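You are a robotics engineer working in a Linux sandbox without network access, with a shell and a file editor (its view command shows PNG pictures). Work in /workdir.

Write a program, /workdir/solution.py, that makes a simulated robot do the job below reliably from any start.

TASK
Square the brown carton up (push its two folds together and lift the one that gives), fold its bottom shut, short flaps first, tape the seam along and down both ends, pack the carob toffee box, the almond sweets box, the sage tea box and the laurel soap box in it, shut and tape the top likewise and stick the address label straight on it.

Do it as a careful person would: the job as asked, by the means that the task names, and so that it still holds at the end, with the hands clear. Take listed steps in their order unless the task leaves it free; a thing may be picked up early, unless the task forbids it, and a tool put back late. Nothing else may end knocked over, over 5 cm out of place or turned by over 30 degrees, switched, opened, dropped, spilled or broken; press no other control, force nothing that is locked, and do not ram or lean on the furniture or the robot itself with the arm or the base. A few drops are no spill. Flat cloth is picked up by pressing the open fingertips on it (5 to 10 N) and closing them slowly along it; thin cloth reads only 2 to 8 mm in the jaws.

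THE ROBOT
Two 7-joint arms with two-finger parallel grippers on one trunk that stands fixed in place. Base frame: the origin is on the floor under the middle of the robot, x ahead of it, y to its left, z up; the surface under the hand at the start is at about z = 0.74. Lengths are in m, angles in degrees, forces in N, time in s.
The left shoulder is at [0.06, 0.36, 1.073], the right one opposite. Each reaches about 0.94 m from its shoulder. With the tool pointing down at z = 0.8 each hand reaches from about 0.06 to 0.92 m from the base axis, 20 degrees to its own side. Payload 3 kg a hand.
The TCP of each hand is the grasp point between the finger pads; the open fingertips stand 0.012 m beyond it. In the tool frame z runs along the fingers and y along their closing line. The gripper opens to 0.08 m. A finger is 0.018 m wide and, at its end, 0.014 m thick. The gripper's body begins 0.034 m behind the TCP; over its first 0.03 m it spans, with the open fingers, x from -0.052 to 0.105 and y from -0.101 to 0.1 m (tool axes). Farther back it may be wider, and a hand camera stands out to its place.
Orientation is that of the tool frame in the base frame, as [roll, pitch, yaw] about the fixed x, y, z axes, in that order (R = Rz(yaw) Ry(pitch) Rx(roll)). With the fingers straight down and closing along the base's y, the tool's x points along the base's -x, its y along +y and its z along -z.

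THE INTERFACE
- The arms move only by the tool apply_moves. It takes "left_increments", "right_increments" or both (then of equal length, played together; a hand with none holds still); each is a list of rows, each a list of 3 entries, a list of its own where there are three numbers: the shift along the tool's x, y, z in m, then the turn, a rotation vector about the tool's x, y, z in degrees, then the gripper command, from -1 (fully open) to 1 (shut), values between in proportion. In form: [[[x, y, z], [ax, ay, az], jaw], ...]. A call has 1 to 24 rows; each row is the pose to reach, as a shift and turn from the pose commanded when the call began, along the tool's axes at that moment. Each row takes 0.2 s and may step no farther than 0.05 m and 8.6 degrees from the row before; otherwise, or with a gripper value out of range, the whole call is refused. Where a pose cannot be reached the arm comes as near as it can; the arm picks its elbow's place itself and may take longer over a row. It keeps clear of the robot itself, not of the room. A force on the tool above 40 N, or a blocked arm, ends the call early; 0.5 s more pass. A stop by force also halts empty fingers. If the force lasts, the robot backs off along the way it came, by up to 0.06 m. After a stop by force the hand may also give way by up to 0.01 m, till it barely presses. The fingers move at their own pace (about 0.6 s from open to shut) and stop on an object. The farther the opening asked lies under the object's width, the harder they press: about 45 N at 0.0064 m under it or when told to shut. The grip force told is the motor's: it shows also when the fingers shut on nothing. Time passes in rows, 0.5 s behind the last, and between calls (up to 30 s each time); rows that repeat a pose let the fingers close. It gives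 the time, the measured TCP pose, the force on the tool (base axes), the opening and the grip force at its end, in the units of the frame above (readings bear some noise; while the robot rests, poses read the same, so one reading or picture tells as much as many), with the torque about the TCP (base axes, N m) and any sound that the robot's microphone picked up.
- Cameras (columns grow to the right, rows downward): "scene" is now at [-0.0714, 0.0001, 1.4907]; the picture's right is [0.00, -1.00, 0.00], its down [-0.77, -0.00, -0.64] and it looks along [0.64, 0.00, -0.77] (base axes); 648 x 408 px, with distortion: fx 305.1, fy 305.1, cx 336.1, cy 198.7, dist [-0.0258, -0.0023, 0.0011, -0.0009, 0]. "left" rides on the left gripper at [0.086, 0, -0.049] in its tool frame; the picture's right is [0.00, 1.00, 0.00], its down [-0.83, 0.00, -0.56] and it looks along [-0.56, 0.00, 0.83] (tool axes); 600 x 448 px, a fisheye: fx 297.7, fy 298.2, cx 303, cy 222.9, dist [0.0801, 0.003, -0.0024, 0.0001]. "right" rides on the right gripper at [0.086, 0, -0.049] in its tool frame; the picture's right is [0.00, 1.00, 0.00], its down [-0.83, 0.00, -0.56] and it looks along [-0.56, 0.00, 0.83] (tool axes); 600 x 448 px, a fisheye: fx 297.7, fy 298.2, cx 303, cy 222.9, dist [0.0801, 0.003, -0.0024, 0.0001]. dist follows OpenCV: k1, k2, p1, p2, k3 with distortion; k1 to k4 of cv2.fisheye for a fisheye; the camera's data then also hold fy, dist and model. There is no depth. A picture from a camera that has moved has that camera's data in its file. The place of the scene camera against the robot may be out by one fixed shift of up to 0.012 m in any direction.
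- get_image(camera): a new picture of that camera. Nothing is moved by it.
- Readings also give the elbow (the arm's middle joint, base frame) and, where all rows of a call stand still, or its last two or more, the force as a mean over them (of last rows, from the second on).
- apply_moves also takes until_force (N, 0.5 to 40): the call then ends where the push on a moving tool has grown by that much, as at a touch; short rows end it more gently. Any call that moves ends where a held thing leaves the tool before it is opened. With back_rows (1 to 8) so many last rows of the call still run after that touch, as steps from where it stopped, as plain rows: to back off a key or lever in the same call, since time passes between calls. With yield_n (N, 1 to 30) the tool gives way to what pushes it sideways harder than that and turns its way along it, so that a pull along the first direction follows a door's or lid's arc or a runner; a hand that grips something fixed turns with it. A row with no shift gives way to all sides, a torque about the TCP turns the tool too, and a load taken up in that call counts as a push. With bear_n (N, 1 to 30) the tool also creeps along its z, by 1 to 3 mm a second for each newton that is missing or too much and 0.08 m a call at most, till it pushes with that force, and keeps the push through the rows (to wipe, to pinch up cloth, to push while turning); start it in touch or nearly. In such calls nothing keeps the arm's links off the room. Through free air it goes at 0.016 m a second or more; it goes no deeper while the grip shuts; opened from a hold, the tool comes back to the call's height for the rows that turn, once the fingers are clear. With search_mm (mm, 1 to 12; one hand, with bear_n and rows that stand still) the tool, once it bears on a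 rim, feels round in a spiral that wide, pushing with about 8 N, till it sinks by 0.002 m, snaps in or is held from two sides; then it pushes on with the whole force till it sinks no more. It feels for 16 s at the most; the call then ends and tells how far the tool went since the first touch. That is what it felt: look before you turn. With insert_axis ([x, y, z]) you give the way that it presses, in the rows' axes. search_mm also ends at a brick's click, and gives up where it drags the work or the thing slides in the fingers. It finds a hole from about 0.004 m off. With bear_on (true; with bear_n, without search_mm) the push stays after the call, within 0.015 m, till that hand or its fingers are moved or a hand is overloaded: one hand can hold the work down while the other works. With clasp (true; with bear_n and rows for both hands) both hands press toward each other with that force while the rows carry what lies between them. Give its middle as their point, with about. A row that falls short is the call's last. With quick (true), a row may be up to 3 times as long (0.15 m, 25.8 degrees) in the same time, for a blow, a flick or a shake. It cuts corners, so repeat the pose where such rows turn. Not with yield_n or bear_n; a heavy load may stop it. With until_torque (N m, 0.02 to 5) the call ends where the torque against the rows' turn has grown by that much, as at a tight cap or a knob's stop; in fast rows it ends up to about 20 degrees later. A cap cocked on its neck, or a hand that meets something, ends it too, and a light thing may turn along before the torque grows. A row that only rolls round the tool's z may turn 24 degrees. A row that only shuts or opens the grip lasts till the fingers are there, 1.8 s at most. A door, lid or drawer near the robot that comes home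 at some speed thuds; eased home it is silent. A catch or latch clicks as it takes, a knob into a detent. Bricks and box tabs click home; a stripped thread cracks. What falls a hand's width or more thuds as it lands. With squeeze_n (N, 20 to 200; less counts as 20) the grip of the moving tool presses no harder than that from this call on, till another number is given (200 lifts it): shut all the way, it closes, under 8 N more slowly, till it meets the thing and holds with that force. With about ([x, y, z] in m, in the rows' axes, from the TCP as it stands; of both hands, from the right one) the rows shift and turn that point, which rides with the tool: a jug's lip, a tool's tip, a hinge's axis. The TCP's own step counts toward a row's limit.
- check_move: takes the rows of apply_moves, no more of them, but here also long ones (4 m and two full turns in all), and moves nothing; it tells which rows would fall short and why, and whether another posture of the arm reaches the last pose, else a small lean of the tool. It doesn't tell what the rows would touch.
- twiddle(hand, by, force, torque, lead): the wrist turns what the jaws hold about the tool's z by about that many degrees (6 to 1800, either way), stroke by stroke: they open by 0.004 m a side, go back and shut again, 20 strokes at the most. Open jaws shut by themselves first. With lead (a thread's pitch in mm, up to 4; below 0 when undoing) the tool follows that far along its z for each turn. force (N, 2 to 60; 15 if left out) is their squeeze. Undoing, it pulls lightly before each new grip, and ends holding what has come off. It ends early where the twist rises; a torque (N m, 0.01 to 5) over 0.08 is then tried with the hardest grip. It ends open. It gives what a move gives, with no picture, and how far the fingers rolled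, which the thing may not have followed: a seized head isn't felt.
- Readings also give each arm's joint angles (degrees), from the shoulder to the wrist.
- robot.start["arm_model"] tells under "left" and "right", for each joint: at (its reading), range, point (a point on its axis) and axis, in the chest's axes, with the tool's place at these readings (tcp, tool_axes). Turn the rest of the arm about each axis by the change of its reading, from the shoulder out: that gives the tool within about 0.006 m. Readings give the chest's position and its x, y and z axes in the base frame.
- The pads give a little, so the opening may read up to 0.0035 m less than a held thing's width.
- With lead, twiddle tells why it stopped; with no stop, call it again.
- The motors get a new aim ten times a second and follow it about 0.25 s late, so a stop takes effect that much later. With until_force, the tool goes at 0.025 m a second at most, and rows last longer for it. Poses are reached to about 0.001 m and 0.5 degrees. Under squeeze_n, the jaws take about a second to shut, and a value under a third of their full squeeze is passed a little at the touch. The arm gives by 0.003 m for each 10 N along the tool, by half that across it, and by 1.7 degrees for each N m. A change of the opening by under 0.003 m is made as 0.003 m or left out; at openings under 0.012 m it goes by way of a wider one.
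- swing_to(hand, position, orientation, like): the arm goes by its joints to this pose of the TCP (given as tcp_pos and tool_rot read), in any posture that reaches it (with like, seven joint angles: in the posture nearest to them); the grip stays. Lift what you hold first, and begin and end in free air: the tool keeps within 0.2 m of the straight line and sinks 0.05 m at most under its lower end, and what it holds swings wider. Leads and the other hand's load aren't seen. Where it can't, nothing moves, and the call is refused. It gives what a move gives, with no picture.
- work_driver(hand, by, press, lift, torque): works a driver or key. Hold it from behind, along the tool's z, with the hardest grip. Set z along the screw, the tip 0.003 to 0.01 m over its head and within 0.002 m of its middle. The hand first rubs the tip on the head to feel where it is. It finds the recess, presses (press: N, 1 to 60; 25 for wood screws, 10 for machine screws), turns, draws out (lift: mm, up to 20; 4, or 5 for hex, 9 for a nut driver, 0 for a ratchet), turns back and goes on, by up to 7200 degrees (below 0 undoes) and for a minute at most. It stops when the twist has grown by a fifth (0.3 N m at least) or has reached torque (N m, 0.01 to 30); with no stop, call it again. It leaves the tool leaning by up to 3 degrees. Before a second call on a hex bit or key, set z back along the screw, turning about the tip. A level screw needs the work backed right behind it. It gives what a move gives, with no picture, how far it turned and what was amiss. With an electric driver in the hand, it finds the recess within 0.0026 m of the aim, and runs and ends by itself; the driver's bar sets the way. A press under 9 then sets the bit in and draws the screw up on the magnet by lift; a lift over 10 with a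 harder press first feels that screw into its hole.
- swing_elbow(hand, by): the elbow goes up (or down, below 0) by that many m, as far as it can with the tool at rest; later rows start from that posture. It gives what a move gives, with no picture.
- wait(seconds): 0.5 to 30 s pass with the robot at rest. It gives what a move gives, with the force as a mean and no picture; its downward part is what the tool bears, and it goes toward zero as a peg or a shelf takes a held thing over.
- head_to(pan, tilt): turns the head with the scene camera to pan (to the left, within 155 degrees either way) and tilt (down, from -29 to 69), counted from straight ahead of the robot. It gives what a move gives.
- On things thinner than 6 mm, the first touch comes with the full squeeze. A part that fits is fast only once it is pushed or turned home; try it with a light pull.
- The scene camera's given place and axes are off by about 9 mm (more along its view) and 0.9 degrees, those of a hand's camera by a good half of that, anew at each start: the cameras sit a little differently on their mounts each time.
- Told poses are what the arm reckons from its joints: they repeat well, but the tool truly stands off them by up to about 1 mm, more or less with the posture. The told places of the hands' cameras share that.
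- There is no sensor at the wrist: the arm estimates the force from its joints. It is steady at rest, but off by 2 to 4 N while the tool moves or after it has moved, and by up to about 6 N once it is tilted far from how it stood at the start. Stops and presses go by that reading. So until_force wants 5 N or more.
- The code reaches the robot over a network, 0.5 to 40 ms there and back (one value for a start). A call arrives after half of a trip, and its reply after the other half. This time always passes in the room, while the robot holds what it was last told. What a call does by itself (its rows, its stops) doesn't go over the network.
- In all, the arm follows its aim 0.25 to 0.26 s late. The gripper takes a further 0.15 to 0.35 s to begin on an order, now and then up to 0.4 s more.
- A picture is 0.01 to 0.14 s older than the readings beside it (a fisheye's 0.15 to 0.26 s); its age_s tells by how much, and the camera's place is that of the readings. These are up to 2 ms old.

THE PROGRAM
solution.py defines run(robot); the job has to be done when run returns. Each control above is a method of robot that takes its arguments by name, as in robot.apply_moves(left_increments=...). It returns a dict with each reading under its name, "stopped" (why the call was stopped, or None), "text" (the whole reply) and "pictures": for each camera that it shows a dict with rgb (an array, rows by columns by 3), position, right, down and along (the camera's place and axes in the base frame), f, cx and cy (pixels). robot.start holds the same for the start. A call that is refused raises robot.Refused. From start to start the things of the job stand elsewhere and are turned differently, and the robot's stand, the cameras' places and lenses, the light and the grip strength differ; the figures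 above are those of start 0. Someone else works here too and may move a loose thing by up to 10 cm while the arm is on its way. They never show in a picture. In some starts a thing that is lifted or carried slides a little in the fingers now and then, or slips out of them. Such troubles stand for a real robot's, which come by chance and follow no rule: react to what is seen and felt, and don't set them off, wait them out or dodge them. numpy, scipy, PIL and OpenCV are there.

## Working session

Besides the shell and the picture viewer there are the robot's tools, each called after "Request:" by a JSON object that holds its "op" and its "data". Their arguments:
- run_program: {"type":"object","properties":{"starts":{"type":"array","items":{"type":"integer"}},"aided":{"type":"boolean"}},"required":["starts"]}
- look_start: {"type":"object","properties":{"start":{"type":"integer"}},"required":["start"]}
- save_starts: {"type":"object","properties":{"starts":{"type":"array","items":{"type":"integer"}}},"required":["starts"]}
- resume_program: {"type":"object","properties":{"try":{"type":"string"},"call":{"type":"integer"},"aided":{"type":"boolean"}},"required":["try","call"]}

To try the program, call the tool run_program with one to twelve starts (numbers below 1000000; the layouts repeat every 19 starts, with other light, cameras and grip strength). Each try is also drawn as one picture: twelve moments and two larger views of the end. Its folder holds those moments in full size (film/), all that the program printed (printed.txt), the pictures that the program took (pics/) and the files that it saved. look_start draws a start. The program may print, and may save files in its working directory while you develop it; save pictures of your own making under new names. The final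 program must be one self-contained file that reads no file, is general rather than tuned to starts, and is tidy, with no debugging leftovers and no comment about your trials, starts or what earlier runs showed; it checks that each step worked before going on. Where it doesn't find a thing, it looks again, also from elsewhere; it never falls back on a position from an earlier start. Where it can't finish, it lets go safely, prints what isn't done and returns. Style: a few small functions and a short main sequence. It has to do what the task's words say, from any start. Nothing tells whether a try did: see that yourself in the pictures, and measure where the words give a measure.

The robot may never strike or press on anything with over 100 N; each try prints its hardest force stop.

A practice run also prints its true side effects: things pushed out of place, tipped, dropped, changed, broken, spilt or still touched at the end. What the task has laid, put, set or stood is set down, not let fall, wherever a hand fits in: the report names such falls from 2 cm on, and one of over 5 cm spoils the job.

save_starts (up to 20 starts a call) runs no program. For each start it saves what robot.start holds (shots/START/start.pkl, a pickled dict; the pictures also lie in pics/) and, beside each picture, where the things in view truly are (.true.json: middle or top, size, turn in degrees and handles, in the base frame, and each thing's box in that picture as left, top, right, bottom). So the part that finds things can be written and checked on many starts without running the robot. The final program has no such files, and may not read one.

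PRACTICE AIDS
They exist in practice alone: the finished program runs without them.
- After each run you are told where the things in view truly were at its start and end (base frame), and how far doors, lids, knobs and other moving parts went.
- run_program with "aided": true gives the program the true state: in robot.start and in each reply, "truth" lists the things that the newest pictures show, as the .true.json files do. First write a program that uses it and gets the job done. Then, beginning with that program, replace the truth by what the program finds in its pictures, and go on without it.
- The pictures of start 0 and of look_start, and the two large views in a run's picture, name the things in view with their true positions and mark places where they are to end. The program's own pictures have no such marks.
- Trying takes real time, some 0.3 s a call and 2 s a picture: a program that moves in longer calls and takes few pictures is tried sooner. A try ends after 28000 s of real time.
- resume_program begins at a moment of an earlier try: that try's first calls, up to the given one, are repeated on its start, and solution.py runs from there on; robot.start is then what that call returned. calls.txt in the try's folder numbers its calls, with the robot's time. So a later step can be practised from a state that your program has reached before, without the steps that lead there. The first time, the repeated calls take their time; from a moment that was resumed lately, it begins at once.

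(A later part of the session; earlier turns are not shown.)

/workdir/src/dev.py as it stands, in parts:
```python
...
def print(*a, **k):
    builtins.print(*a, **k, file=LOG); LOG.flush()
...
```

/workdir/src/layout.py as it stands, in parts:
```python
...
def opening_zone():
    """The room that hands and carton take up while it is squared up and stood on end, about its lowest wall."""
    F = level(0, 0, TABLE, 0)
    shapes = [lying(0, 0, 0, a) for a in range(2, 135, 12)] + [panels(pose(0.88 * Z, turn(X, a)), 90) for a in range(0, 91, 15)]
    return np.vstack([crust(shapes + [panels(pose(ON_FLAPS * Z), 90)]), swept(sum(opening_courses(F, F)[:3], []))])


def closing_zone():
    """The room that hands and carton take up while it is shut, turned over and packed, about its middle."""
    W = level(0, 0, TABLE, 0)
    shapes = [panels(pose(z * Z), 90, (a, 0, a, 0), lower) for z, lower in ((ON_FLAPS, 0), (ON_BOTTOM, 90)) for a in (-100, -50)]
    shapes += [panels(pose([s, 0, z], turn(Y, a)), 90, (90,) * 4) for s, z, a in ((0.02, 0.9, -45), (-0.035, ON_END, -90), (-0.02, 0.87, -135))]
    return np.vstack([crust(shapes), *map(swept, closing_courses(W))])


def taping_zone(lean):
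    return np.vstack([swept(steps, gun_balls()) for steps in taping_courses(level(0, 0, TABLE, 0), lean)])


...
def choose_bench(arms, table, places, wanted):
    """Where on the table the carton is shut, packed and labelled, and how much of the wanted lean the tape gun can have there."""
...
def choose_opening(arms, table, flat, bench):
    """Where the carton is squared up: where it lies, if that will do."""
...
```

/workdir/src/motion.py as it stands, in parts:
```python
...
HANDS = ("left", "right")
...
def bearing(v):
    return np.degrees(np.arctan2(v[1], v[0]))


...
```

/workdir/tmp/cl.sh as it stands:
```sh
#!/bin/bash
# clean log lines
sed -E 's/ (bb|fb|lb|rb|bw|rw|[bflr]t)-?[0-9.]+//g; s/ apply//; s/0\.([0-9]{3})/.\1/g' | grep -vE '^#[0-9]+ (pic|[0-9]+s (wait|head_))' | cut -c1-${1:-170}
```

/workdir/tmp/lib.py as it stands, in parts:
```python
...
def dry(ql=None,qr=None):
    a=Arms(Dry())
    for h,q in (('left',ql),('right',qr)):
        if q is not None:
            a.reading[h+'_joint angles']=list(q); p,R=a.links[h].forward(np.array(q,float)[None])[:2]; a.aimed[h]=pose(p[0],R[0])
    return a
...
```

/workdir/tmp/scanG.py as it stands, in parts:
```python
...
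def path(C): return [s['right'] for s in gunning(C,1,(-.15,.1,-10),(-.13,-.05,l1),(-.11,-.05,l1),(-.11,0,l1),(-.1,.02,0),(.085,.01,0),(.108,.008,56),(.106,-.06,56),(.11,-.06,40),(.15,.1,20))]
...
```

View /workdir/runs/080_start17/film.png

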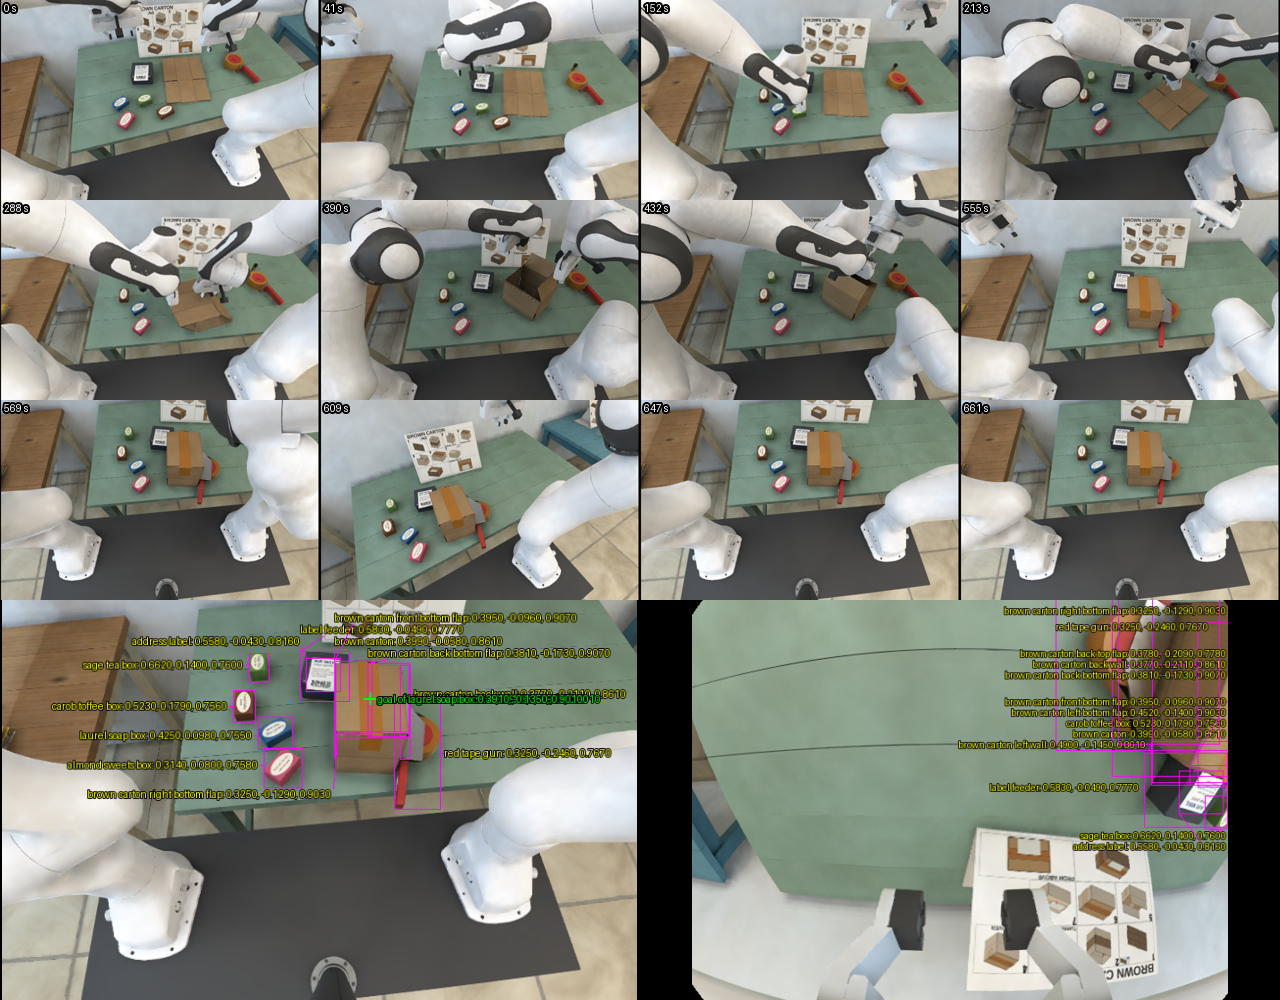

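```bash
cd /workdir && cat tmp/b4.py; cat tmp/t3.py | head -30; python3 tmp/t3.py 2>&1 | tail -40
```

```text
exec(open('tmp/lib.py').read())
def gun(run,a=0,b=9999):
    for n,name,o in pickle.load(open(f'runs/{run}/log.pkl','rb')):
        t=[t for t in o.get('truth',[]) if t['name']=='red tape gun']
        if a<=n<=b and 't' in o and .012<o['right_gripper_width']<.03 and o['right_gripper_force']>10:
            T=pose(o['right_tcp_pos'],Rotation.from_euler('xyz',o['right_tool_rot'],degrees=True).as_matrix()); s=''
            if t: c,h=placed(np.linalg.inv(T),[t[0]['centre'],t[0]['handles'][0]]); s='%s ry%.0f'%((c*1000).round(),np.degrees(np.arctan2((c-h)[2],(h-c)[0])))
            print(n,round(o['t']),name[:5],np.round(o['right_tcp_pos'],2),np.round(o['right_tool_rot']),'w%.1f f%.0f'%(o['right_gripper_width']*1000,o['right_gripper_force']),s)
if __name__=='__main__': gun(sys.argv[1],*map(int,sys.argv[2:]))
exec(open('tmp/lib.py').read())
for run in sorted(glob.glob('runs/0[6-9]*')):
    if not os.path.exists(run+'/log.pkl'): continue
    held=False; out=[]; takes=0
    for n,name,o in pickle.load(open(run+'/log.pkl','rb')):
        if 't' not in o: continue
        t=[t for t in o.get('truth',[]) if t['name']=='red tape gun']; z=o['right_tcp_pos'][2]
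        h=.012<o['right_gripper_width']<.03 and o['right_gripper_force']>10
        if h and not held: t0=o['t']; last=None; takes+=1; out.append('|')
        if 'held thing' in str(o.get('stopped')): out.append('%s#%d+%.0fs z%.2f'%('OUT' if held else 'box-out',n,o['t']-t0 if held else 0,z))
        held=h
        if h and t:
            T=pose(o['right_tcp_pos'],Rotation.from_euler('xyz',o['right_tool_rot'],degrees=True).as_matrix()); c,hh=placed(np.linalg.inv(T),[t[0]['centre'],t[0]['handles'][0]])
            if last is not None and (np.linalg.norm(c-last[0])>.007 or np.linalg.norm(hh-last[1])>.012): out.append('#%d+%.0f..%.0fs %s z%.2f d%s%s'%(n,last[2]-t0,o['t']-t0,name[:2],z,((c-last[0])*1000).round().astype(int),((hh-last[1])*1000).round().astype(int)))
            last=c,hh,o['t']
    if takes or out: print(run[5:],*out)
060_start10 | #255+0..2s ap z0.81 d[ 3 -1 21][ 3  0 20] OUT#277+52s z0.98
060_start13 | #286+46..48s ap z1.03 d[-2 -6  3][-1 12 -5]
060_start5 | #276+6..9s ap z1.22 d[ 4  0 11][ -2  -1 -12] #289+32..34s ap z1.10 d[-4 -6  1][-2  7  0]
061_start10 |
062_start0 |
063_start5 | #14+10..12s ap z1.22 d[ 2 -1 18][ -1  -1 -18]
064_start3 | #280+2..4s ap z1.05 d[ 5  0 23][ -1  -1 -26] OUT#369+113s z0.90
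064_start8 box-out#59+0s z1.16 | OUT#288+4s z1.00
067_start0 | | #371+69..75s ap z1.21 d[-7  0 -7][-11   0   8] | |
067_start10 box-out#95+0s z1.16 box-out#121+0s z1.16 |
067_start13 |
067_start2 |
067_start4 |
067_start5 |
067_start7 |
072_start5 |
073_start5 |
074_start5 |
075_start1 | | | |
075_start12 | #270+0..2s ap z0.81 d[0 0 9][  1   0 -11] #271+2..4s ap z0.97 d[ 4  0 11][ -2   0 -17] #290+62..64s ap z0.81 d[-3  0 -9][ 3  0 20] #291+64..67s ap z0.78 d[-2  0 -7][-3  1 11] | #307+2..4s ap z0.97 d[ 4  1 19][ -2   1 -28] #321+42..45s ap z0.81 d[-4  0 -8][ 4  0 20] #322+45..48s ap z0.78 d[-1  0 -7][-3  0 12] | #375+65..68s ap z0.97 d[ 2  0 20][ -1   0 -25] #377+69..72s ap z0.81 d[-4  1 -9][ 2  0 17] #378+72..75s ap z0.78 d[ 0  0 -7][-2  0 11] | #393+0..2s ap z0.81 d[0 0 9][  1   0 -11] #394+2..4s ap z0.97 d[ 4  0 11][ -3   0 -17]
075_start15 | | #542+50..54s ap z1.02 d[-3 -6 -3][-2  9  3] | | |
075_start16 | |
075_start17 | #281+2..4s ap z0.97 d[ 3  0 18][ -2   0 -29] #295+40..42s ap z0.81 d[-3  1 -8][ 3 -1 20] #296+42..45s ap z0.78 d[-2 -1 -7][-2  0 13] | #312+2..4s ap z0.97 d[ 2  0 13][ -2   0 -20] #314+10..15s sw z1.17 d[-1  8  3][-10 -12  -5] #328+47..50s ap z0.81 d[ -8  -8 -12][ 6 11 19] #329+50..53s ap z0.77 d[-1  0 -8][-2  0 10] | #346+4..11s ap z1.21 d[ 4  1 14][ -2   0 -20] #350+22..27s ap z1.18 d[-4  0 -7][ 1  0 11] #362+49..52s ap z0.78 d[-2  0 -8][-3 -1 12] |
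075_start18 | #289+0..2s ap z0.81 d[0 0 9][  1  -1 -11] #290+2..4s ap z0.97 d[2 0 9][ -1   1 -13] OUT#311+68s z1.21
075_start3 | | #541+0..2s ap z0.81 d[-2 -1 25][ 0  0 19] #542+2..4s ap z0.97 d[5 0 9][  4   0 -15] OUT#552+29s z1.21
075_start6 |
075_start9 box-out#80+0s z1.16
076_start17 | #74+96..101s ap z1.20 d[3 6 6][ -1 -11 -10] | | #250+114..120s ap z1.20 d[5 7 7][ -1 -14 -14] OUT#253+126s z0.91
078_start17 |
079_start18 | OUT#84+112s z0.84 |
080_start1 | |
080_start11 | box-out#423+0s z0.97 box-out#500+0s z0.97 box-out#533+0s z1.00 | OUT#605+3s z0.87 |
080_start12 | #317+100..105s ap z0.96 d[-1 -4  4][-3  8 -9] #350+149..151s ap z0.77 d[-1  3 -6][ 4 -7 17] | |
080_start15 | |
080_start16 | |
080_start17 | OUT#325+98s z1.08
080_start18 box-out#77+0s z1.16 | |
080_start3 box-out#80+0s z1.14
080_start6 | box-out#466+0s z0.97 |
080_start9 box-out#59+0s z1.16 | |
```

```bash
cd /workdir && python3 tmp/b4.py 080_start17 300 330 | awk '{print}' | cut -c1-130 | tail -24; python3 tmp/b4.py 080_start18 | grep ry | cut -c1-130 | awk 'NR%5==0' | head -30; grep -n "def find_grip" -A3 src/sight.py | head -2; python3 tmp/b4.py 080_start12 300 352 | grep ry | cut -c1-130
```

```text
300 494 apply [ 0.54 -0.19  1.09] [-179.  -85.  131.] w21.8 f22 [-27.  17.   6.] ry6
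301 494 apply [ 0.54 -0.19  1.09] [-179.  -85.  131.] w21.8 f22 [-27.  17.   6.] ry6
302 495 apply [ 0.54 -0.19  1.09] [-178.  -84.  130.] w21.8 f22 [-27.  17.   6.] ry6
303 496 apply [ 0.54 -0.19  1.09] [-177.  -84.  129.] w21.8 f22 [-27.  17.   6.] ry6
304 497 apply [ 0.52 -0.2   1.09] [-178.  -84.  129.] w21.8 f22 [-26.  16.   6.] ry6
305 501 apply [ 0.52 -0.2   1.09] [-176.  -84.  127.] w21.8 f22 [-26.  17.   6.] ry6
306 505 apply [ 0.38 -0.33  1.09] [ 117.  -78. -166.] w21.8 f22 [-26.  17.   7.] ry6
307 510 apply [ 0.38 -0.33  1.09] [ 117.  -78. -166.] w21.8 f22 [-26.  17.   6.] ry5
308 511 apply [ 0.38 -0.33  1.09] [ 117.  -78. -166.] w21.8 f22 [-26.  17.   6.] ry5
309 513 apply [ 0.38 -0.33  1.09] [ 117.  -78. -166.] w21.8 f22 [-26.  17.   6.] ry6
310 518 apply [ 0.28 -0.42  1.06] [  95.  -42. -146.] w21.8 f22 [-26.  18.   6.] ry4
311 522 apply [ 0.24 -0.45  0.98] [  92.  -20. -145.] w21.8 f22 [-26.  17.   6.] ry4
312 523 apply [ 0.24 -0.45  0.98] [  92.  -20. -145.] w21.8 f22 [-26.  17.   6.] ry4
313 524 apply [ 0.24 -0.45  0.98] [  92.  -20. -145.] w21.8 f22 [-26.  17.   6.] ry4
314 524 apply [ 0.25 -0.45  0.98] [  92.  -20. -145.] w21.8 f22 [-26.  17.   6.] ry5
315 525 apply [ 0.25 -0.45  0.98] [  92.  -20. -145.] w21.8 f22 [-26.  18.   6.] ry4
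316 526 apply [ 0.25 -0.45  0.98] [  92.  -20. -145.] w22.2 f22 [-27.  17.   6.] ry4
317 526 apply [ 0.25 -0.44  0.98] [  92.  -21. -145.] w22.2 f22 [-27.  16.   5.] ry4
318 529 apply [ 0.25 -0.44  0.96] [  92.  -21. -145.] w22.6 f22 [-27.  16.   6.] ry4
319 533 apply [ 0.29 -0.4   1.01] [  96.  -50. -147.] w22.6 f22 [-27.  16.   6.] ry4
320 537 apply [ 0.31 -0.39  1.18] [ 104.  -69. -154.] w22.6 f22 [-27.  15.   6.] ry4
321 539 apply [ 0.31 -0.39  1.18] [ 105.  -69. -154.] w22.6 f22 [-28.  14.   6.] ry4
322 540 wait [ 0.31 -0.39  1.18] [ 105.  -69. -154.] w22.6 f22 [-28.  14.   6.] ry4
306 532 swing [ 0.58 -0.08  1.2 ] [-180.  -83.  132.] w22.0 f20 [-25.  17.   9.] ry7
314 541 apply [ 0.6  -0.08  1.17] [180. -83. 133.] w22.0 f21 [-25.  17.   8.] ry7
319 548 apply [ 0.59 -0.09  1.03] [-179.  -84.  131.] w22.0 f22 [-25.  17.   9.] ry7
324 551 apply [ 0.58 -0.09  1.03] [174. -84. 138.] w22.0 f21 [-25.  17.   9.] ry6
329 555 apply [ 0.57 -0.1   1.03] [167. -84. 144.] w22.6 f21 [-25.  19.   8.] ry5
334 560 apply [ 0.57 -0.1   1.08] [172. -84. 139.] w22.6 f21 [-25.  18.   8.] ry5
339 566 apply [ 0.56 -0.11  1.1 ] [-179.  -84.  131.] w22.0 f20 [-27.  18.   8.] ry5
344 569 apply [ 0.56 -0.11  1.09] [-178.  -84.  130.] w22.0 f21 [-27.  17.   8.] ry5
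349 584 apply [ 0.4  -0.25  1.09] [ 120.  -78. -169.] w22.0 f21 [-26.  18.   9.] ry6
354 598 apply [ 0.26 -0.38  0.96] [  91.  -12. -145.] w22.1 f21 [-27.  18.   8.] ry5
359 601 apply [ 0.27 -0.37  0.96] [  91.  -12. -145.] w22.1 f22 [-28.  18.   8.] ry5
364 611 apply [ 0.32 -0.32  1.  ] [  96.  -47. -147.] w23.2 f21 [-27.  16.   7.] ry5
371 625 apply [ 0.5  -0.56  0.99] [ 174.   -3. -174.] w22.0 f21 [-27.  18.  10.] ry9
556 932 apply [ 0.54 -0.59  0.77] [-180.    6. -170.] w22.0 f21 [-28.  18.   7.] ry6
562 948 apply [ 0.61 -0.08  1.1 ] [-178.  -82.  128.] w22.0 f21 [-25.  18.   9.] ry7
570 958 apply [ 0.6  -0.08  0.96] [178. -83. 131.] w22.0 f21 [-25.  18.   8.] ry6
575 962 apply [ 0.59 -0.09  0.96] [178. -83. 131.] w22.0 f21 [-25.  18.   8.] ry7
580 966 apply [ 0.58 -0.1   0.96] [171. -83. 138.] w22.0 f20 [-25.  18.   8.] ry6
585 970 apply [ 0.57 -0.1   0.96] [165. -83. 144.] w22.6 f21 [-25.  19.   8.] ry6
590 975 apply [ 0.57 -0.1   1.  ] [173. -83. 137.] w22.8 f21 [-25.  20.   7.] ry5
595 980 apply [ 0.56 -0.11  1.03] [180. -83. 129.] w22.0 f21 [-27.  18.   8.] ry5
600 984 apply [ 0.56 -0.11  1.02] [-180.  -83.  129.] w22.0 f21 [-27.  17.   8.] ry5
605 988 apply [ 0.54 -0.13  1.02] [-180.  -83.  129.] w22.0 f21 [-27.  18.   8.] ry5
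610 1004 apply [ 0.4  -0.24  1.02] [ 121.  -78. -173.] w22.0 f20 [-26.  18.   9.] ry7
615 1016 apply [ 0.25 -0.37  0.89] [  91.  -12. -148.] w22.1 f21 [-28.  18.   8.] ry7
620 1020 apply [ 0.25 -0.36  0.89] [  92.  -12. -148.] w22.1 f21 [-29.  18.   8.] ry7
625 1033 apply [ 0.33 -0.3   1.1 ] [ 108.  -68. -160.] w22.9 f21 [-27.  16.   9.] ry7
632 1044 wait [ 0.53 -0.59  0.97] [-180.    6. -171.] w22.0 f21 [-27.  18.  10.] ry10
71:def find_grip(view, tool):
72-    """The hand's pose on the tape gun, which may have slid; the wider its red handle looks, the nearer it is to the hand's camera."""
300 509 apply [ 0.56 -0.1   1.08] [174. -85. 139.] w22.7 f20 [-26.  19.   6.] ry5
301 510 apply [ 0.56 -0.1   1.09] [178. -85. 135.] w22.3 f21 [-27.  19.   6.] ry5
302 512 apply [ 0.55 -0.11  1.1 ] [-179.  -85.  132.] w22.0 f21 [-28.  17.   6.] ry4
303 513 apply [ 0.55 -0.11  1.1 ] [-179.  -85.  132.] w22.0 f21 [-28.  17.   6.] ry5
304 513 apply [ 0.55 -0.11  1.1 ] [-179.  -85.  132.] w22.0 f21 [-29.  17.   6.] ry5
305 514 apply [ 0.55 -0.11  1.09] [-179.  -85.  132.] w22.0 f21 [-28.  18.   6.] ry4
306 515 apply [ 0.55 -0.11  1.09] [-179.  -85.  132.] w22.0 f21 [-28.  18.   5.] ry4
307 516 apply [ 0.55 -0.11  1.09] [-179.  -85.  132.] w22.0 f21 [-28.  17.   6.] ry5
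308 516 apply [ 0.55 -0.11  1.09] [-178.  -85.  131.] w22.0 f21 [-28.  17.   6.] ry4
309 517 apply [ 0.55 -0.11  1.09] [-177.  -85.  130.] w22.0 f21 [-28.  17.   6.] ry4
310 518 apply [ 0.53 -0.13  1.09] [-177.  -85.  130.] w22.0 f20 [-28.  17.   6.] ry5
311 522 apply [ 0.53 -0.13  1.09] [-176.  -85.  129.] w22.0 f21 [-27.  17.   6.] ry5
312 526 apply [ 0.4  -0.25  1.09] [ 117.  -78. -164.] w22.0 f21 [-27.  17.   6.] ry6
313 531 apply [ 0.4  -0.25  1.09] [ 117.  -78. -164.] w22.0 f21 [-27.  17.   7.] ry6
314 532 apply [ 0.4  -0.25  1.09] [ 117.  -78. -164.] w22.0 f21 [-27.  17.   7.] ry6
315 534 apply [ 0.4  -0.25  1.09] [ 117.  -78. -164.] w22.0 f20 [-28.  18.   6.] ry5
316 539 apply [ 0.3  -0.34  1.06] [  95.  -42. -144.] w22.0 f21 [-28.  17.   6.] ry5
317 544 apply [ 0.25 -0.39  0.96] [  91.  -12. -143.] w24.1 f22 [-29.  13.  10.] ry12
318 544 apply [ 0.25 -0.39  0.96] [  91.  -12. -143.] w24.1 f21 [-30.  13.  10.] ry12
319 545 apply [ 0.26 -0.39  0.96] [  91.  -12. -143.] w24.1 f21 [-30.  12.  10.] ry12
320 546 apply [ 0.26 -0.38  0.96] [  91.  -12. -143.] w24.1 f21 [-29.  13.  10.] ry13
321 547 apply [ 0.26 -0.38  0.96] [  91.  -12. -143.] w24.1 f21 [-30.  13.  10.] ry12
322 547 apply [ 0.26 -0.38  0.96] [  91.  -12. -143.] w24.1 f21 [-29.  13.  10.] ry13
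323 548 apply [ 0.26 -0.38  0.96] [  91.  -12. -143.] w24.1 f21 [-29.  13.  10.] ry13
324 549 apply [ 0.26 -0.38  0.96] [  91.  -12. -143.] w24.1 f21 [-29.  13.   9.] ry12
325 550 apply [ 0.26 -0.38  0.96] [  91.  -12. -143.] w24.1 f21 [-29.  12.  10.] ry13
326 550 apply [ 0.27 -0.38  0.96] [  91.  -12. -143.] w24.1 f21 [-30.  13.  10.] ry13
327 551 apply [ 0.27 -0.38  0.96] [  91.  -12. -143.] w24.1 f21 [-30.  13.  10.] ry13
328 552 apply [ 0.27 -0.37  0.96] [  91.  -12. -143.] w24.1 f21 [-30.  13.  10.] ry12
329 552 apply [ 0.27 -0.37  0.96] [  91.  -12. -143.] w24.1 f21 [-29.  13.   9.] ry13
330 553 apply [ 0.27 -0.37  0.96] [  91.  -12. -143.] w24.1 f21 [-30.  13.  10.] ry13
331 554 apply [ 0.27 -0.37  0.96] [  91.  -12. -143.] w24.5 f22 [-30.  12.  10.] ry13
332 555 apply [ 0.27 -0.37  0.96] [  91.  -12. -143.] w24.8 f21 [-30.  12.  10.] ry13
333 557 apply [ 0.28 -0.37  0.94] [  91.  -12. -143.] w24.8 f20 [-29.  11.  11.] ry13
334 558 apply [ 0.28 -0.37  0.94] [  91.  -12. -143.] w25.2 f21 [-29.  10.  11.] ry14
335 558 apply [ 0.28 -0.36  0.94] [  91.  -12. -143.] w25.6 f21 [-29.  10.  10.] ry14
336 559 apply [ 0.28 -0.36  0.94] [  91.  -12. -143.] w25.6 f21 [-29.  10.  11.] ry15
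337 560 apply [ 0.28 -0.36  0.94] [  91.  -12. -143.] w25.9 f21 [-29.   8.  11.] ry14
338 565 apply [ 0.33 -0.32  1.  ] [  96.  -46. -145.] w25.9 f21 [-29.   9.  11.] ry15
339 566 apply [ 0.33 -0.31  1.01] [  97.  -50. -146.] w25.9 f21 [-28.   9.  11.] ry15
340 570 apply [ 0.35 -0.3   1.18] [ 105.  -69. -153.] w25.9 f21 [-29.   8.  11.] ry14
341 572 apply [ 0.35 -0.3   1.18] [ 105.  -69. -153.] w25.9 f21 [-29.   8.  11.] ry15
342 573 apply [ 0.35 -0.3   1.18] [ 105.  -69. -153.] w25.9 f22 [-29.   8.  11.] ry14
343 574 apply [ 0.35 -0.3   1.18] [ 105.  -69. -153.] w25.9 f21 [-29.   8.  11.] ry14
344 575 wait [ 0.35 -0.3   1.18] [ 105.  -69. -153.] w25.9 f21 [-28.   8.  11.] ry14
345 576 apply [ 0.35 -0.3   1.2 ] [ 105.  -69. -153.] w25.9 f21 [-29.   8.  11.] ry15
346 580 swing [ 0.61 -0.59  1.2 ] [180.   6. 170.] w24.1 f21 [-26.  12.  14.] ry20
347 583 apply [ 0.61 -0.59  0.97] [180.   7. 171.] w24.1 f22 [-26.  12.  14.] ry20
348 584 wait [ 0.61 -0.59  0.97] [180.   7. 171.] w24.1 f21 [-26.  12.  14.] ry20
349 587 apply [ 0.61 -0.59  0.81] [-180.    6.  170.] w23.8 f21 [-26.  14.  13.] ry20
350 590 apply [ 0.61 -0.59  0.77] [-180.    6.  170.] w22.0 f21 [-27.  17.   7.] ry6
```

```bash
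cd /workdir && python3 tmp/b4.py 079_start18 | tail -8 | cut -c1-130; grep -B4 -A12 'held thing' runs/079_start18/log.txt | tmp/cl.sh 170 | head -24; python3 tmp/b4.py 076_start17 | tail -9 | cut -c1-130;  grep -B3 -A8 -m1 'held thing' runs/076_start17/log.txt | tmp/cl.sh 170 | head -14
cat > tmp/t8.py <<'E'
exec(open('tmp/lib.py').read())
for run in sorted(glob.glob('runs/0[6-9]*')):
    if not os.path.exists(run+'/log.pkl'): continue
    st={}
    log=[l for l in pickle.load(open(run+'/log.pkl','rb')) if 't' in l[2]]
    for i,(n,name,o) in enumerate(log):
        for h in HANDS:
            p=np.array(o[h+'_tcp_pos']); w=o[h+'_gripper_width']; held=w>.015 and o[h+'_gripper_force']>10
            if 'held thing' in str(o.get('stopped')) and h in o['stopped'] and h in st:
                s=st[h]; before={t['name']:t for t in log[i-1][2].get('truth',[])}
                after={}
                for l in log[i:i+14]:
                    after.update({t['name']:t for t in l[2].get('truth',[]) if t['name'] not in after})
                nm=min((k for k in s['tr'] if 'box' in k or 'gun' in k),key=lambda k:np.linalg.norm(np.array(s['tr'][k]['centre'])-s['p0']),default=None)
                a=after.get(nm)
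                print(run[5:],n,h[0],nm and nm[:8],'t+%.1f..%.1f'%(s['t']-s['t0'],o['t']-s['t0']),'path %.2f..%.2f'%(s['d'],s['d']+np.linalg.norm(p-s['p'])),'from',s['p'].round(2),'to',p.round(2),'lands',a and (np.round(a['centre'],3),round(a['yaw']),a['tilt']))
            if held:
                if h not in st: st[h]=dict(t0=o['t'],d=0,p=p,p0=p,tr={t['name']:t for l in log[max(0,i-6):i+1] for t in l[2].get('truth',[])})
                s=st[h]; s['d']+=np.linalg.norm(p-s['p']); s['p']=p; s['t']=o['t']
            else: st.pop(h,None)
E
python3 tmp/t8.py
```

```text
83 580 wait [ 0.53 -0.59  0.97] [-180.    6. -171.] w22.0 f21 [-29.  18.   8.] ry6
98 606 apply [ 0.54 -0.66  0.77] [ 180.    6. -162.] w22.1 f22 [-27.  17.   6.] ry6
99 608 apply [ 0.54 -0.66  0.81] [ 180.    6. -162.] w22.0 f21 [-27.  17.   7.] ry8
100 611 apply [ 0.54 -0.67  0.97] [ 180.    6. -162.] w22.0 f21 [-26.  18.   7.] ry7
101 613 apply [ 0.53 -0.59  0.97] [ 180.    6. -171.] w22.0 f21 [-26.  17.   6.] ry8
102 614 wait [ 0.53 -0.59  0.97] [ 180.    6. -171.] w22.0 f21 [-27.  18.   7.] ry8
103 616 apply [ 0.53 -0.59  0.81] [ 180.    6. -171.] w22.0 f21 [-27.  17.   7.] ry7
104 619 apply [ 0.53 -0.59  0.77] [-180.    6. -171.] w22.0 f21 [-27.  17.   7.] ry6
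#81 578s R[.504 -.562 .993] F[1.1 0.2 -3.9] w22 lw87.5
#82 579s R[.527 -.591 .970] F[-0.5 0.2 -1.7] w22 lw87.5
  ready 0 / 1 3.58 l0r0 0s
#84 583s R[.528 -.591 .836] F[-2.3 0.9 -0.7] w0 lw87.5 heard: thud stopped in row 11 (right hand): the held thing left the tool; the commanded pose is now the measured on
  FAILED a move was stopped (stopped in row 11 (right hand): the held thing left the tool; the commanded pose is now the measured one) insist:1394 return_gun:1650 put_on_
a move was stopped (stopped in row 11 (right hand): the held thing left the tool; the commanded pose is now the measured one)
#85 584s L[.518 -.177 1.042] F[-1.6 0.2 1.7] w70 lw87.5
#86 587s R[.526 -.591 .945] F[-1.4 0.4 0.7] w30 lw87.5
#88 592s L[.519 .400 1.137] F[0.3 -1.2 0.5] w70 lw87.5
#89 595s R[.519 -.401 1.138] F[-2.0 -3.5 1.0] w30 lw87.5
  WITHDRAW [] [1.0, 0.95, 0.87]
  LET GO done
  note tape g (.557,-.642,16) 
#91 597s R[.596 -.649 .944] F[-1.0 1.5 0.6] w30
  ready 0 / 1 3.52 r0l0 0s
244 834 apply [ 0.31 -0.38  1.  ] [  97.  -50. -152.] w25.4 f22 [-29.  10.   6.] ry4
245 837 apply [ 0.32 -0.37  1.18] [ 105.  -69. -159.] w25.4 f22 [-30.   9.   7.] ry5
246 839 apply [ 0.32 -0.37  1.18] [ 105.  -69. -159.] w25.4 f22 [-30.   9.   7.] ry5
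247 840 apply [ 0.32 -0.37  1.18] [ 105.  -69. -159.] w25.4 f22 [-30.   9.   7.] ry5
248 841 apply [ 0.32 -0.37  1.18] [ 105.  -69. -159.] w25.4 f22 [-30.   9.   7.] ry5
249 842 wait [ 0.32 -0.37  1.18] [ 105.  -69. -159.] w25.4 f22 [-30.   9.   7.] ry5
250 848 apply [ 0.49 -0.64  1.2 ] [ 178.    3. -170.] w22.2 f22 [-24.  17.  14.] ry18
251 852 apply [ 0.49 -0.66  0.97] [-180.    6. -168.] w21.8 f22 [-24.  17.  14.] ry18
252 853 wait [ 0.49 -0.66  0.97] [-180.    6. -168.] w21.8 f22 [-24.  17.  14.] ry18
#251 852s R[.494 -.656 .971] F[1.2 0.7 -4.9] w22 lw87.4
  ready 0 / 1 3.56 r1l0 0s
#253 855s R[.495 -.655 .907] F[-0.4 0.6 0.7] w0 lw87.4 stopped in row 6 (right hand): the held thing left the tool; the commanded pose is now the measured one
  FAILED a move was stopped (stopped in row 6 (right hand): the held thing left the tool; the commanded pose is now the measured one) insist:1392 let_go:1383 put_on_table
a move was stopped (stopped in row 6 (right hand): the held thing left the tool; the commanded pose is now the measured one)
run:1815 insist:1396
[] [0.94, 0.9, 0.95]
END 256 in tape GivenUp()
060_start10 277 r red tape t+49.5..51.6 path 1.56..1.61 from [ 0.3  -0.33  1.03] to [ 0.3  -0.33  0.98] lands (array([ 0.256, -0.214,  0.788]), -4, 49)
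064_start3 369 r red tape t+111.4..112.7 path 2.66..2.73 from [ 0.41 -0.57  0.97] to [ 0.41 -0.57  0.9 ] lands (array([ 0.435, -0.593,  0.77 ]), 11, 1)
064_start8 59 l carob to t+1.5..3.0 path 0.04..0.13 from [0.36 0.06 0.81] to [0.36 0.06 0.9 ] lands (array([0.36 , 0.062, 0.756]), -75, 0)
064_start8 288 r red tape t+1.5..3.9 path 0.04..0.23 from [ 0.49 -0.55  0.81] to [ 0.49 -0.55  1.  ] lands (array([ 0.456, -0.583,  0.769]), 57, 180)
067_start10 95 l carob to t+1.6..3.4 path 0.04..0.18 from [0.5  0.07 0.81] to [0.5  0.07 0.95] lands (array([0.502, 0.068, 0.756]), -11, 0)
067_start10 121 l carob to t+7.2..9.1 path 0.53..0.68 from [0.46 0.4  0.97] to [0.46 0.4  0.82] lands (array([0.461, 0.401, 0.756]), 0, 0)
075_start18 311 r red tape t+65.6..67.8 path 1.39..1.51 from [ 0.57 -0.39  1.21] to [ 0.54 -0.51  1.21] lands (array([ 0.349, -0.363,  0.812]), -2, 86)
075_start3 552 r red tape t+24.5..29.2 path 1.09..1.30 from [ 0.51 -0.05  1.11] to [ 0.48 -0.24  1.21] lands (array([ 0.609, -0.314,  0.873]), 120, 46)
075_start9 80 l sage tea t+7.8..9.1 path 0.53..0.60 from [0.56 0.44 0.97] to [0.56 0.44 0.9 ] lands (array([0.559, 0.438, 0.76 ]), 179, 0)
076_start17 253 r red tape t+124.6..126.2 path 2.35..2.41 from [ 0.49 -0.66  0.97] to [ 0.5  -0.65  0.91] lands (array([ 0.518, -0.66 ,  0.769]), 16, 0)
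079_start18 84 r red tape t+109.8..112.5 path 2.40..2.53 from [ 0.53 -0.59  0.97] to [ 0.53 -0.59  0.84] lands (array([ 0.556, -0.641,  0.769]), 17, 0)
080_start11 423 r carob to t+3.5..5.2 path 0.20..0.35 from [0.28 0.22 0.97] to [0.33 0.08 0.97] lands (array([0.313, 0.124, 0.756]), -171, 0)
080_start11 500 r sage tea t+3.2..8.1 path 0.19..0.64 from [0.52 0.22 0.97] to [ 0.43 -0.23  0.97] lands (array([ 0.421, -0.23 ,  0.799]), -142, 0)
080_start11 533 r laurel s t+1.0..2.7 path 0.00..0.12 from [0.41 0.17 0.88] to [0.41 0.17 1.  ] lands (array([0.413, 0.178, 0.755]), -92, 0)
080_start11 605 r red tape t+1.5..3.1 path 0.04..0.10 from [ 0.42 -0.54  0.81] to [ 0.42 -0.54  0.87] lands (array([ 0.464, -0.555,  0.769]), 4, 0)
080_start17 325 r red tape t+94.5..98.4 path 1.83..2.01 from [ 0.31 -0.39  1.18] to [ 0.39 -0.51  1.08] lands (array([ 0.33 , -0.256,  0.783]), -13, 169)
080_start18 77 l sage tea t+1.5..2.8 path 0.04..0.14 from [ 0.57 -0.04  0.82] to [ 0.57 -0.04  0.92] lands (array([ 0.567, -0.043,  0.76 ]), -150, 0)
080_start3 80 l carob to t+3.4..6.8 path 0.20..0.62 from [ 0.28 -0.03  0.97] to [0.48 0.34 0.97] lands (array([0.492, 0.359, 0.756]), -2, 0)
080_start6 466 r laurel s t+1.5..3.5 path 0.04..0.20 from [0.6  0.1  0.81] to [0.6  0.1  0.97] lands (array([0.598, 0.079, 0.755]), -8, 0)
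080_start9 59 l carob to t+1.5..3.0 path 0.04..0.15 from [0.37 0.1  0.81] to [0.37 0.1  0.92] lands (array([0.375, 0.104, 0.756]), 130, 0)
```

```bash
cd /workdir && sed -n 80,200p tmp/lib.py | grep -n "def restore" -A16; cat > tmp/p1.py <<'E'
exec(open('tmp/lib.py').read())
import cProfile,pstats,time
st=pickle.load(open('runs/080_start8/state01.pkl','rb'))
a=dry(); a.blocks=st['blocks']; sc=st['scene']
print(len(closing_zone()),len(taping_zone(60)),len(opening_zone()))
pr=cProfile.Profile(); pr.enable(); t=time.time()
W,lean=choose_bench(a,sc['table'],sc['places'],58); print(W[:2,3],bearing(W[:,0]),lean,time.time()-t)
F=choose_opening(a,sc['table'],sc['carton'],W); print(time.time()-t)
pr.disable(); pstats.Stats(pr).sort_stats('cumtime').print_stats(16)
E
OMP_NUM_THREADS=1 python3 tmp/p1.py 2>&1 | cut -c1-140 | head -40; cat src/dev.py | sed -n 1,57p | cut -c1-200; cat mk.sh
```

```text
7:def restore(run,k,call=None):
8-    st=pickle.load(open(f'/workdir/runs/{run}/state{k:02d}.pkl','rb')); log=pickle.load(open(f'/workdir/runs/{run}/log.pkl','rb'))
9-    o=[l for l in log if l[0]<=(call or st['call']) and 't' in l[2]][-1][2]
10-    class D:
11-        start=st['first']
12-        def wait(s,**k): return dict(o)
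13-    a=Arms(D()); a.blocks=st['blocks']; return a,st['scene']
14-def blame(a,steps,touched=('carton',)):
15-    for name,bl in a.blocks.items():
16-        if name not in touched:
17-            c=float(clearance(swept(steps),bl))
18-            if c<.03: print('  near',name,round(c,3))
19-    print('  duo',duo(a,steps,blocks_without(a,*touched)))
20-def pics(run):
21-    d='/workdir/runs/'+run; log=pickle.load(open(d+'/log.pkl','rb')); ns=[l[0] for l in log if l[1]=='get_image']; return dict(zip(ns,runpics(d)[-len(ns):]))
6613 3150 5370
[ 0.44 -0.18] -137.40000000000006 58.0 25.046173572540283
35.448994159698486
         5742659 function calls (5730187 primitive calls) in 35.449 seconds

   Ordered by: cumulative time
   List reduced from 319 to 16 due to restriction <16>

   ncalls  tottime  percall  cumtime  percall filename:lineno(function)
        2    0.000    0.000   32.336   16.168 <string>:108(first_workable)
        4    0.000    0.000   26.695    6.674 <string>:117(reachable)
  12316/4    0.009    0.000   26.695    6.674 {built-in method builtins.all}
       20    0.000    0.000   26.695    1.335 <string>:120(<genexpr>)
       16    0.029    0.002   26.694    1.668 <string>:84(plan)
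        1    0.005    0.005   25.046   25.046 <string>:133(choose_bench)
        1    0.000    0.000   19.325   19.325 <string>:149(works)
     2792    6.617    0.002   17.585    0.006 <string>:13(apart)
   287881   13.918    0.000   13.918    0.000 {method 'reduce' of 'numpy.ufunc' objects}
        1    0.000    0.000   10.402   10.402 <string>:159(choose_opening)
     9622    2.743    0.000    9.607    0.001 <string>:3(clearance)
       48    0.000    0.000    9.231    0.192 <string>:86(<genexpr>)
       32    0.003    0.000    9.231    0.288 <string>:72(options)
       32    0.005    0.000    9.140    0.286 <string>:118(options)
     2878    0.048    0.000    7.896    0.003 <string>:97(room_for)



# ---------------- dev helpers ----------------
import pickle, time
np.set_printoptions(precision=4, suppress=True, linewidth=200)
import builtins
LOG = open('log.txt', 'w')
def print(*a, **k):
    builtins.print(*a, **k, file=LOG); LOG.flush()
class Spy:
    def __init__(s, robot):
        s.r = robot; s.start = robot.start; s.Refused = robot.Refused; s.n = 0; s.truth = {}; s.log = []; s.verbose = True
        s.take(robot.start)
        s.first = robot.start if 'arm_model' in robot.start else MODEL
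    def take(s, o):
        s.fresh = {t['name'].replace('brown carton ', ''): t for t in o.get('truth', [])}
        s.truth.update(s.fresh)
    def __getattr__(s, name):
        def call(**k):
            try: o = getattr(s.r, name)(**k)
            except s.Refused as e: print('  REFUSED', str(e)[:330]); raise
            s.n += 1; s.take(o)
            s.log.append((s.n, name, {a: b for a, b in o.items() if a not in ('pictures', 'text')}))
            if s.verbose and 't' in o:
                hs = [h for h in HANDS if h + '_increments' in k or k.get('hand') == h] or HANDS
                f = lambda v, d=3: '[' + ' '.join(f'{x:.{d}f}' for x in v) + ']'
                extra = [l for l in o['text'].split('\n') if not l.startswith(('t:', 'left_', 'right_', 'chest', 'head', 'left joints', 'right joints', 'stops so far'))]
                extra = [l[:130] for l in extra]
                print(f"#{s.n} {o['t']:.0f}s {name[:5]}", *[f"{h[0].upper()}{f(o[h+'_tcp_pos'])} F{f(o[h+'_force'],1)} w{o[h+'_gripper_width']*1000:.0f}" + (f" q{f(o[h+'_joint angles'],0)}" if s.verbo
            elif s.verbose and name == 'get_image':
                print(f"#{s.n} pic {k['camera']}", s.angles())
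            return o
        return call
    def angles(s):
        return ' '.join(''.join(w[0] for w in n.split()[:2]) + f"{t['now']:.1f}" for n, t in sorted(s.fresh.items()) if 'now' in t)
    def show(s, *names):
        for n, t in s.fresh.items():
            if any(m in n for m in names): print('   ', {a: b for a, b in t.items() if a != 'box'})
    def save(s):
        pickle.dump(s.log, open('log.pkl', 'wb'))

def run(robot):
    spy = Spy(robot)
    try:
        main(spy)
    except Exception:
        import traceback; print(traceback.format_exc()); builtins.print(traceback.format_exc()[-600:])
    spy.save()
    print('END', spy.n)

CAM = np.array([[0, 1, 0], [-.8266, 0, -.5628], [-.5628, 0, .8266]]).T
def eye_pose(cam, target, right):
    cam = np.array(cam, float); al = unit(np.array(target) - cam)
    r = unit(np.array(right, float) - al * np.dot(right, al)); R = np.array([r, np.cross(al, r), al]).T @ CAM.T
    u, _, vt = np.linalg.svd(R); R = u @ vt
    return pose(cam - R @ np.array([.086, 0, -.049]), R)

MODEL={'arm_model': {'left': {'at': [6.88, 0.76, 2.13, 116.18, -0.03, 63.05, 9.04], 'range': [[-164.0, 164.0], [-99.0, 99.0], [-164.0, 164.0], [6.0, 174.0], [-164.0, 164.0], [-33.0, 179.0], [-209.0, 1
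#!/bin/bash
# mk.sh [stop step] [state.pkl] -> dev solution.py
cd /workdir; cat src/{motion,reach,arms,strokes,camera,sight,layout,scene,job,dev,devrun}.py > solution.py
python3 - "$@" >> solution.py <<'PY'
import sys,base64,pickle
a=sys.argv[1:]; print('STOP =',(int(a[0]) or None) if a else None)
R=[]
for f in a[1:]:
    st=pickle.load(open(f,'rb')); log=pickle.load(open(f.rsplit('/',1)[0]+'/log.pkl','rb')); t=[l[2]['t'] for l in log if l[0]<=st['call'] and 't' in l[2]][-1]
    R.append((t,base64.b64encode(open(f,'rb').read()).decode())); print(f,'call',st['call'],'t',t,file=sys.stderr)
print('RESUME =',repr(R))
PY
[ -n "$EXTRA" ] && cat $EXTRA >> solution.py
python3 -m py_compile solution.py && python3 -m pyflakes solution.py 2>/dev/null | head
```

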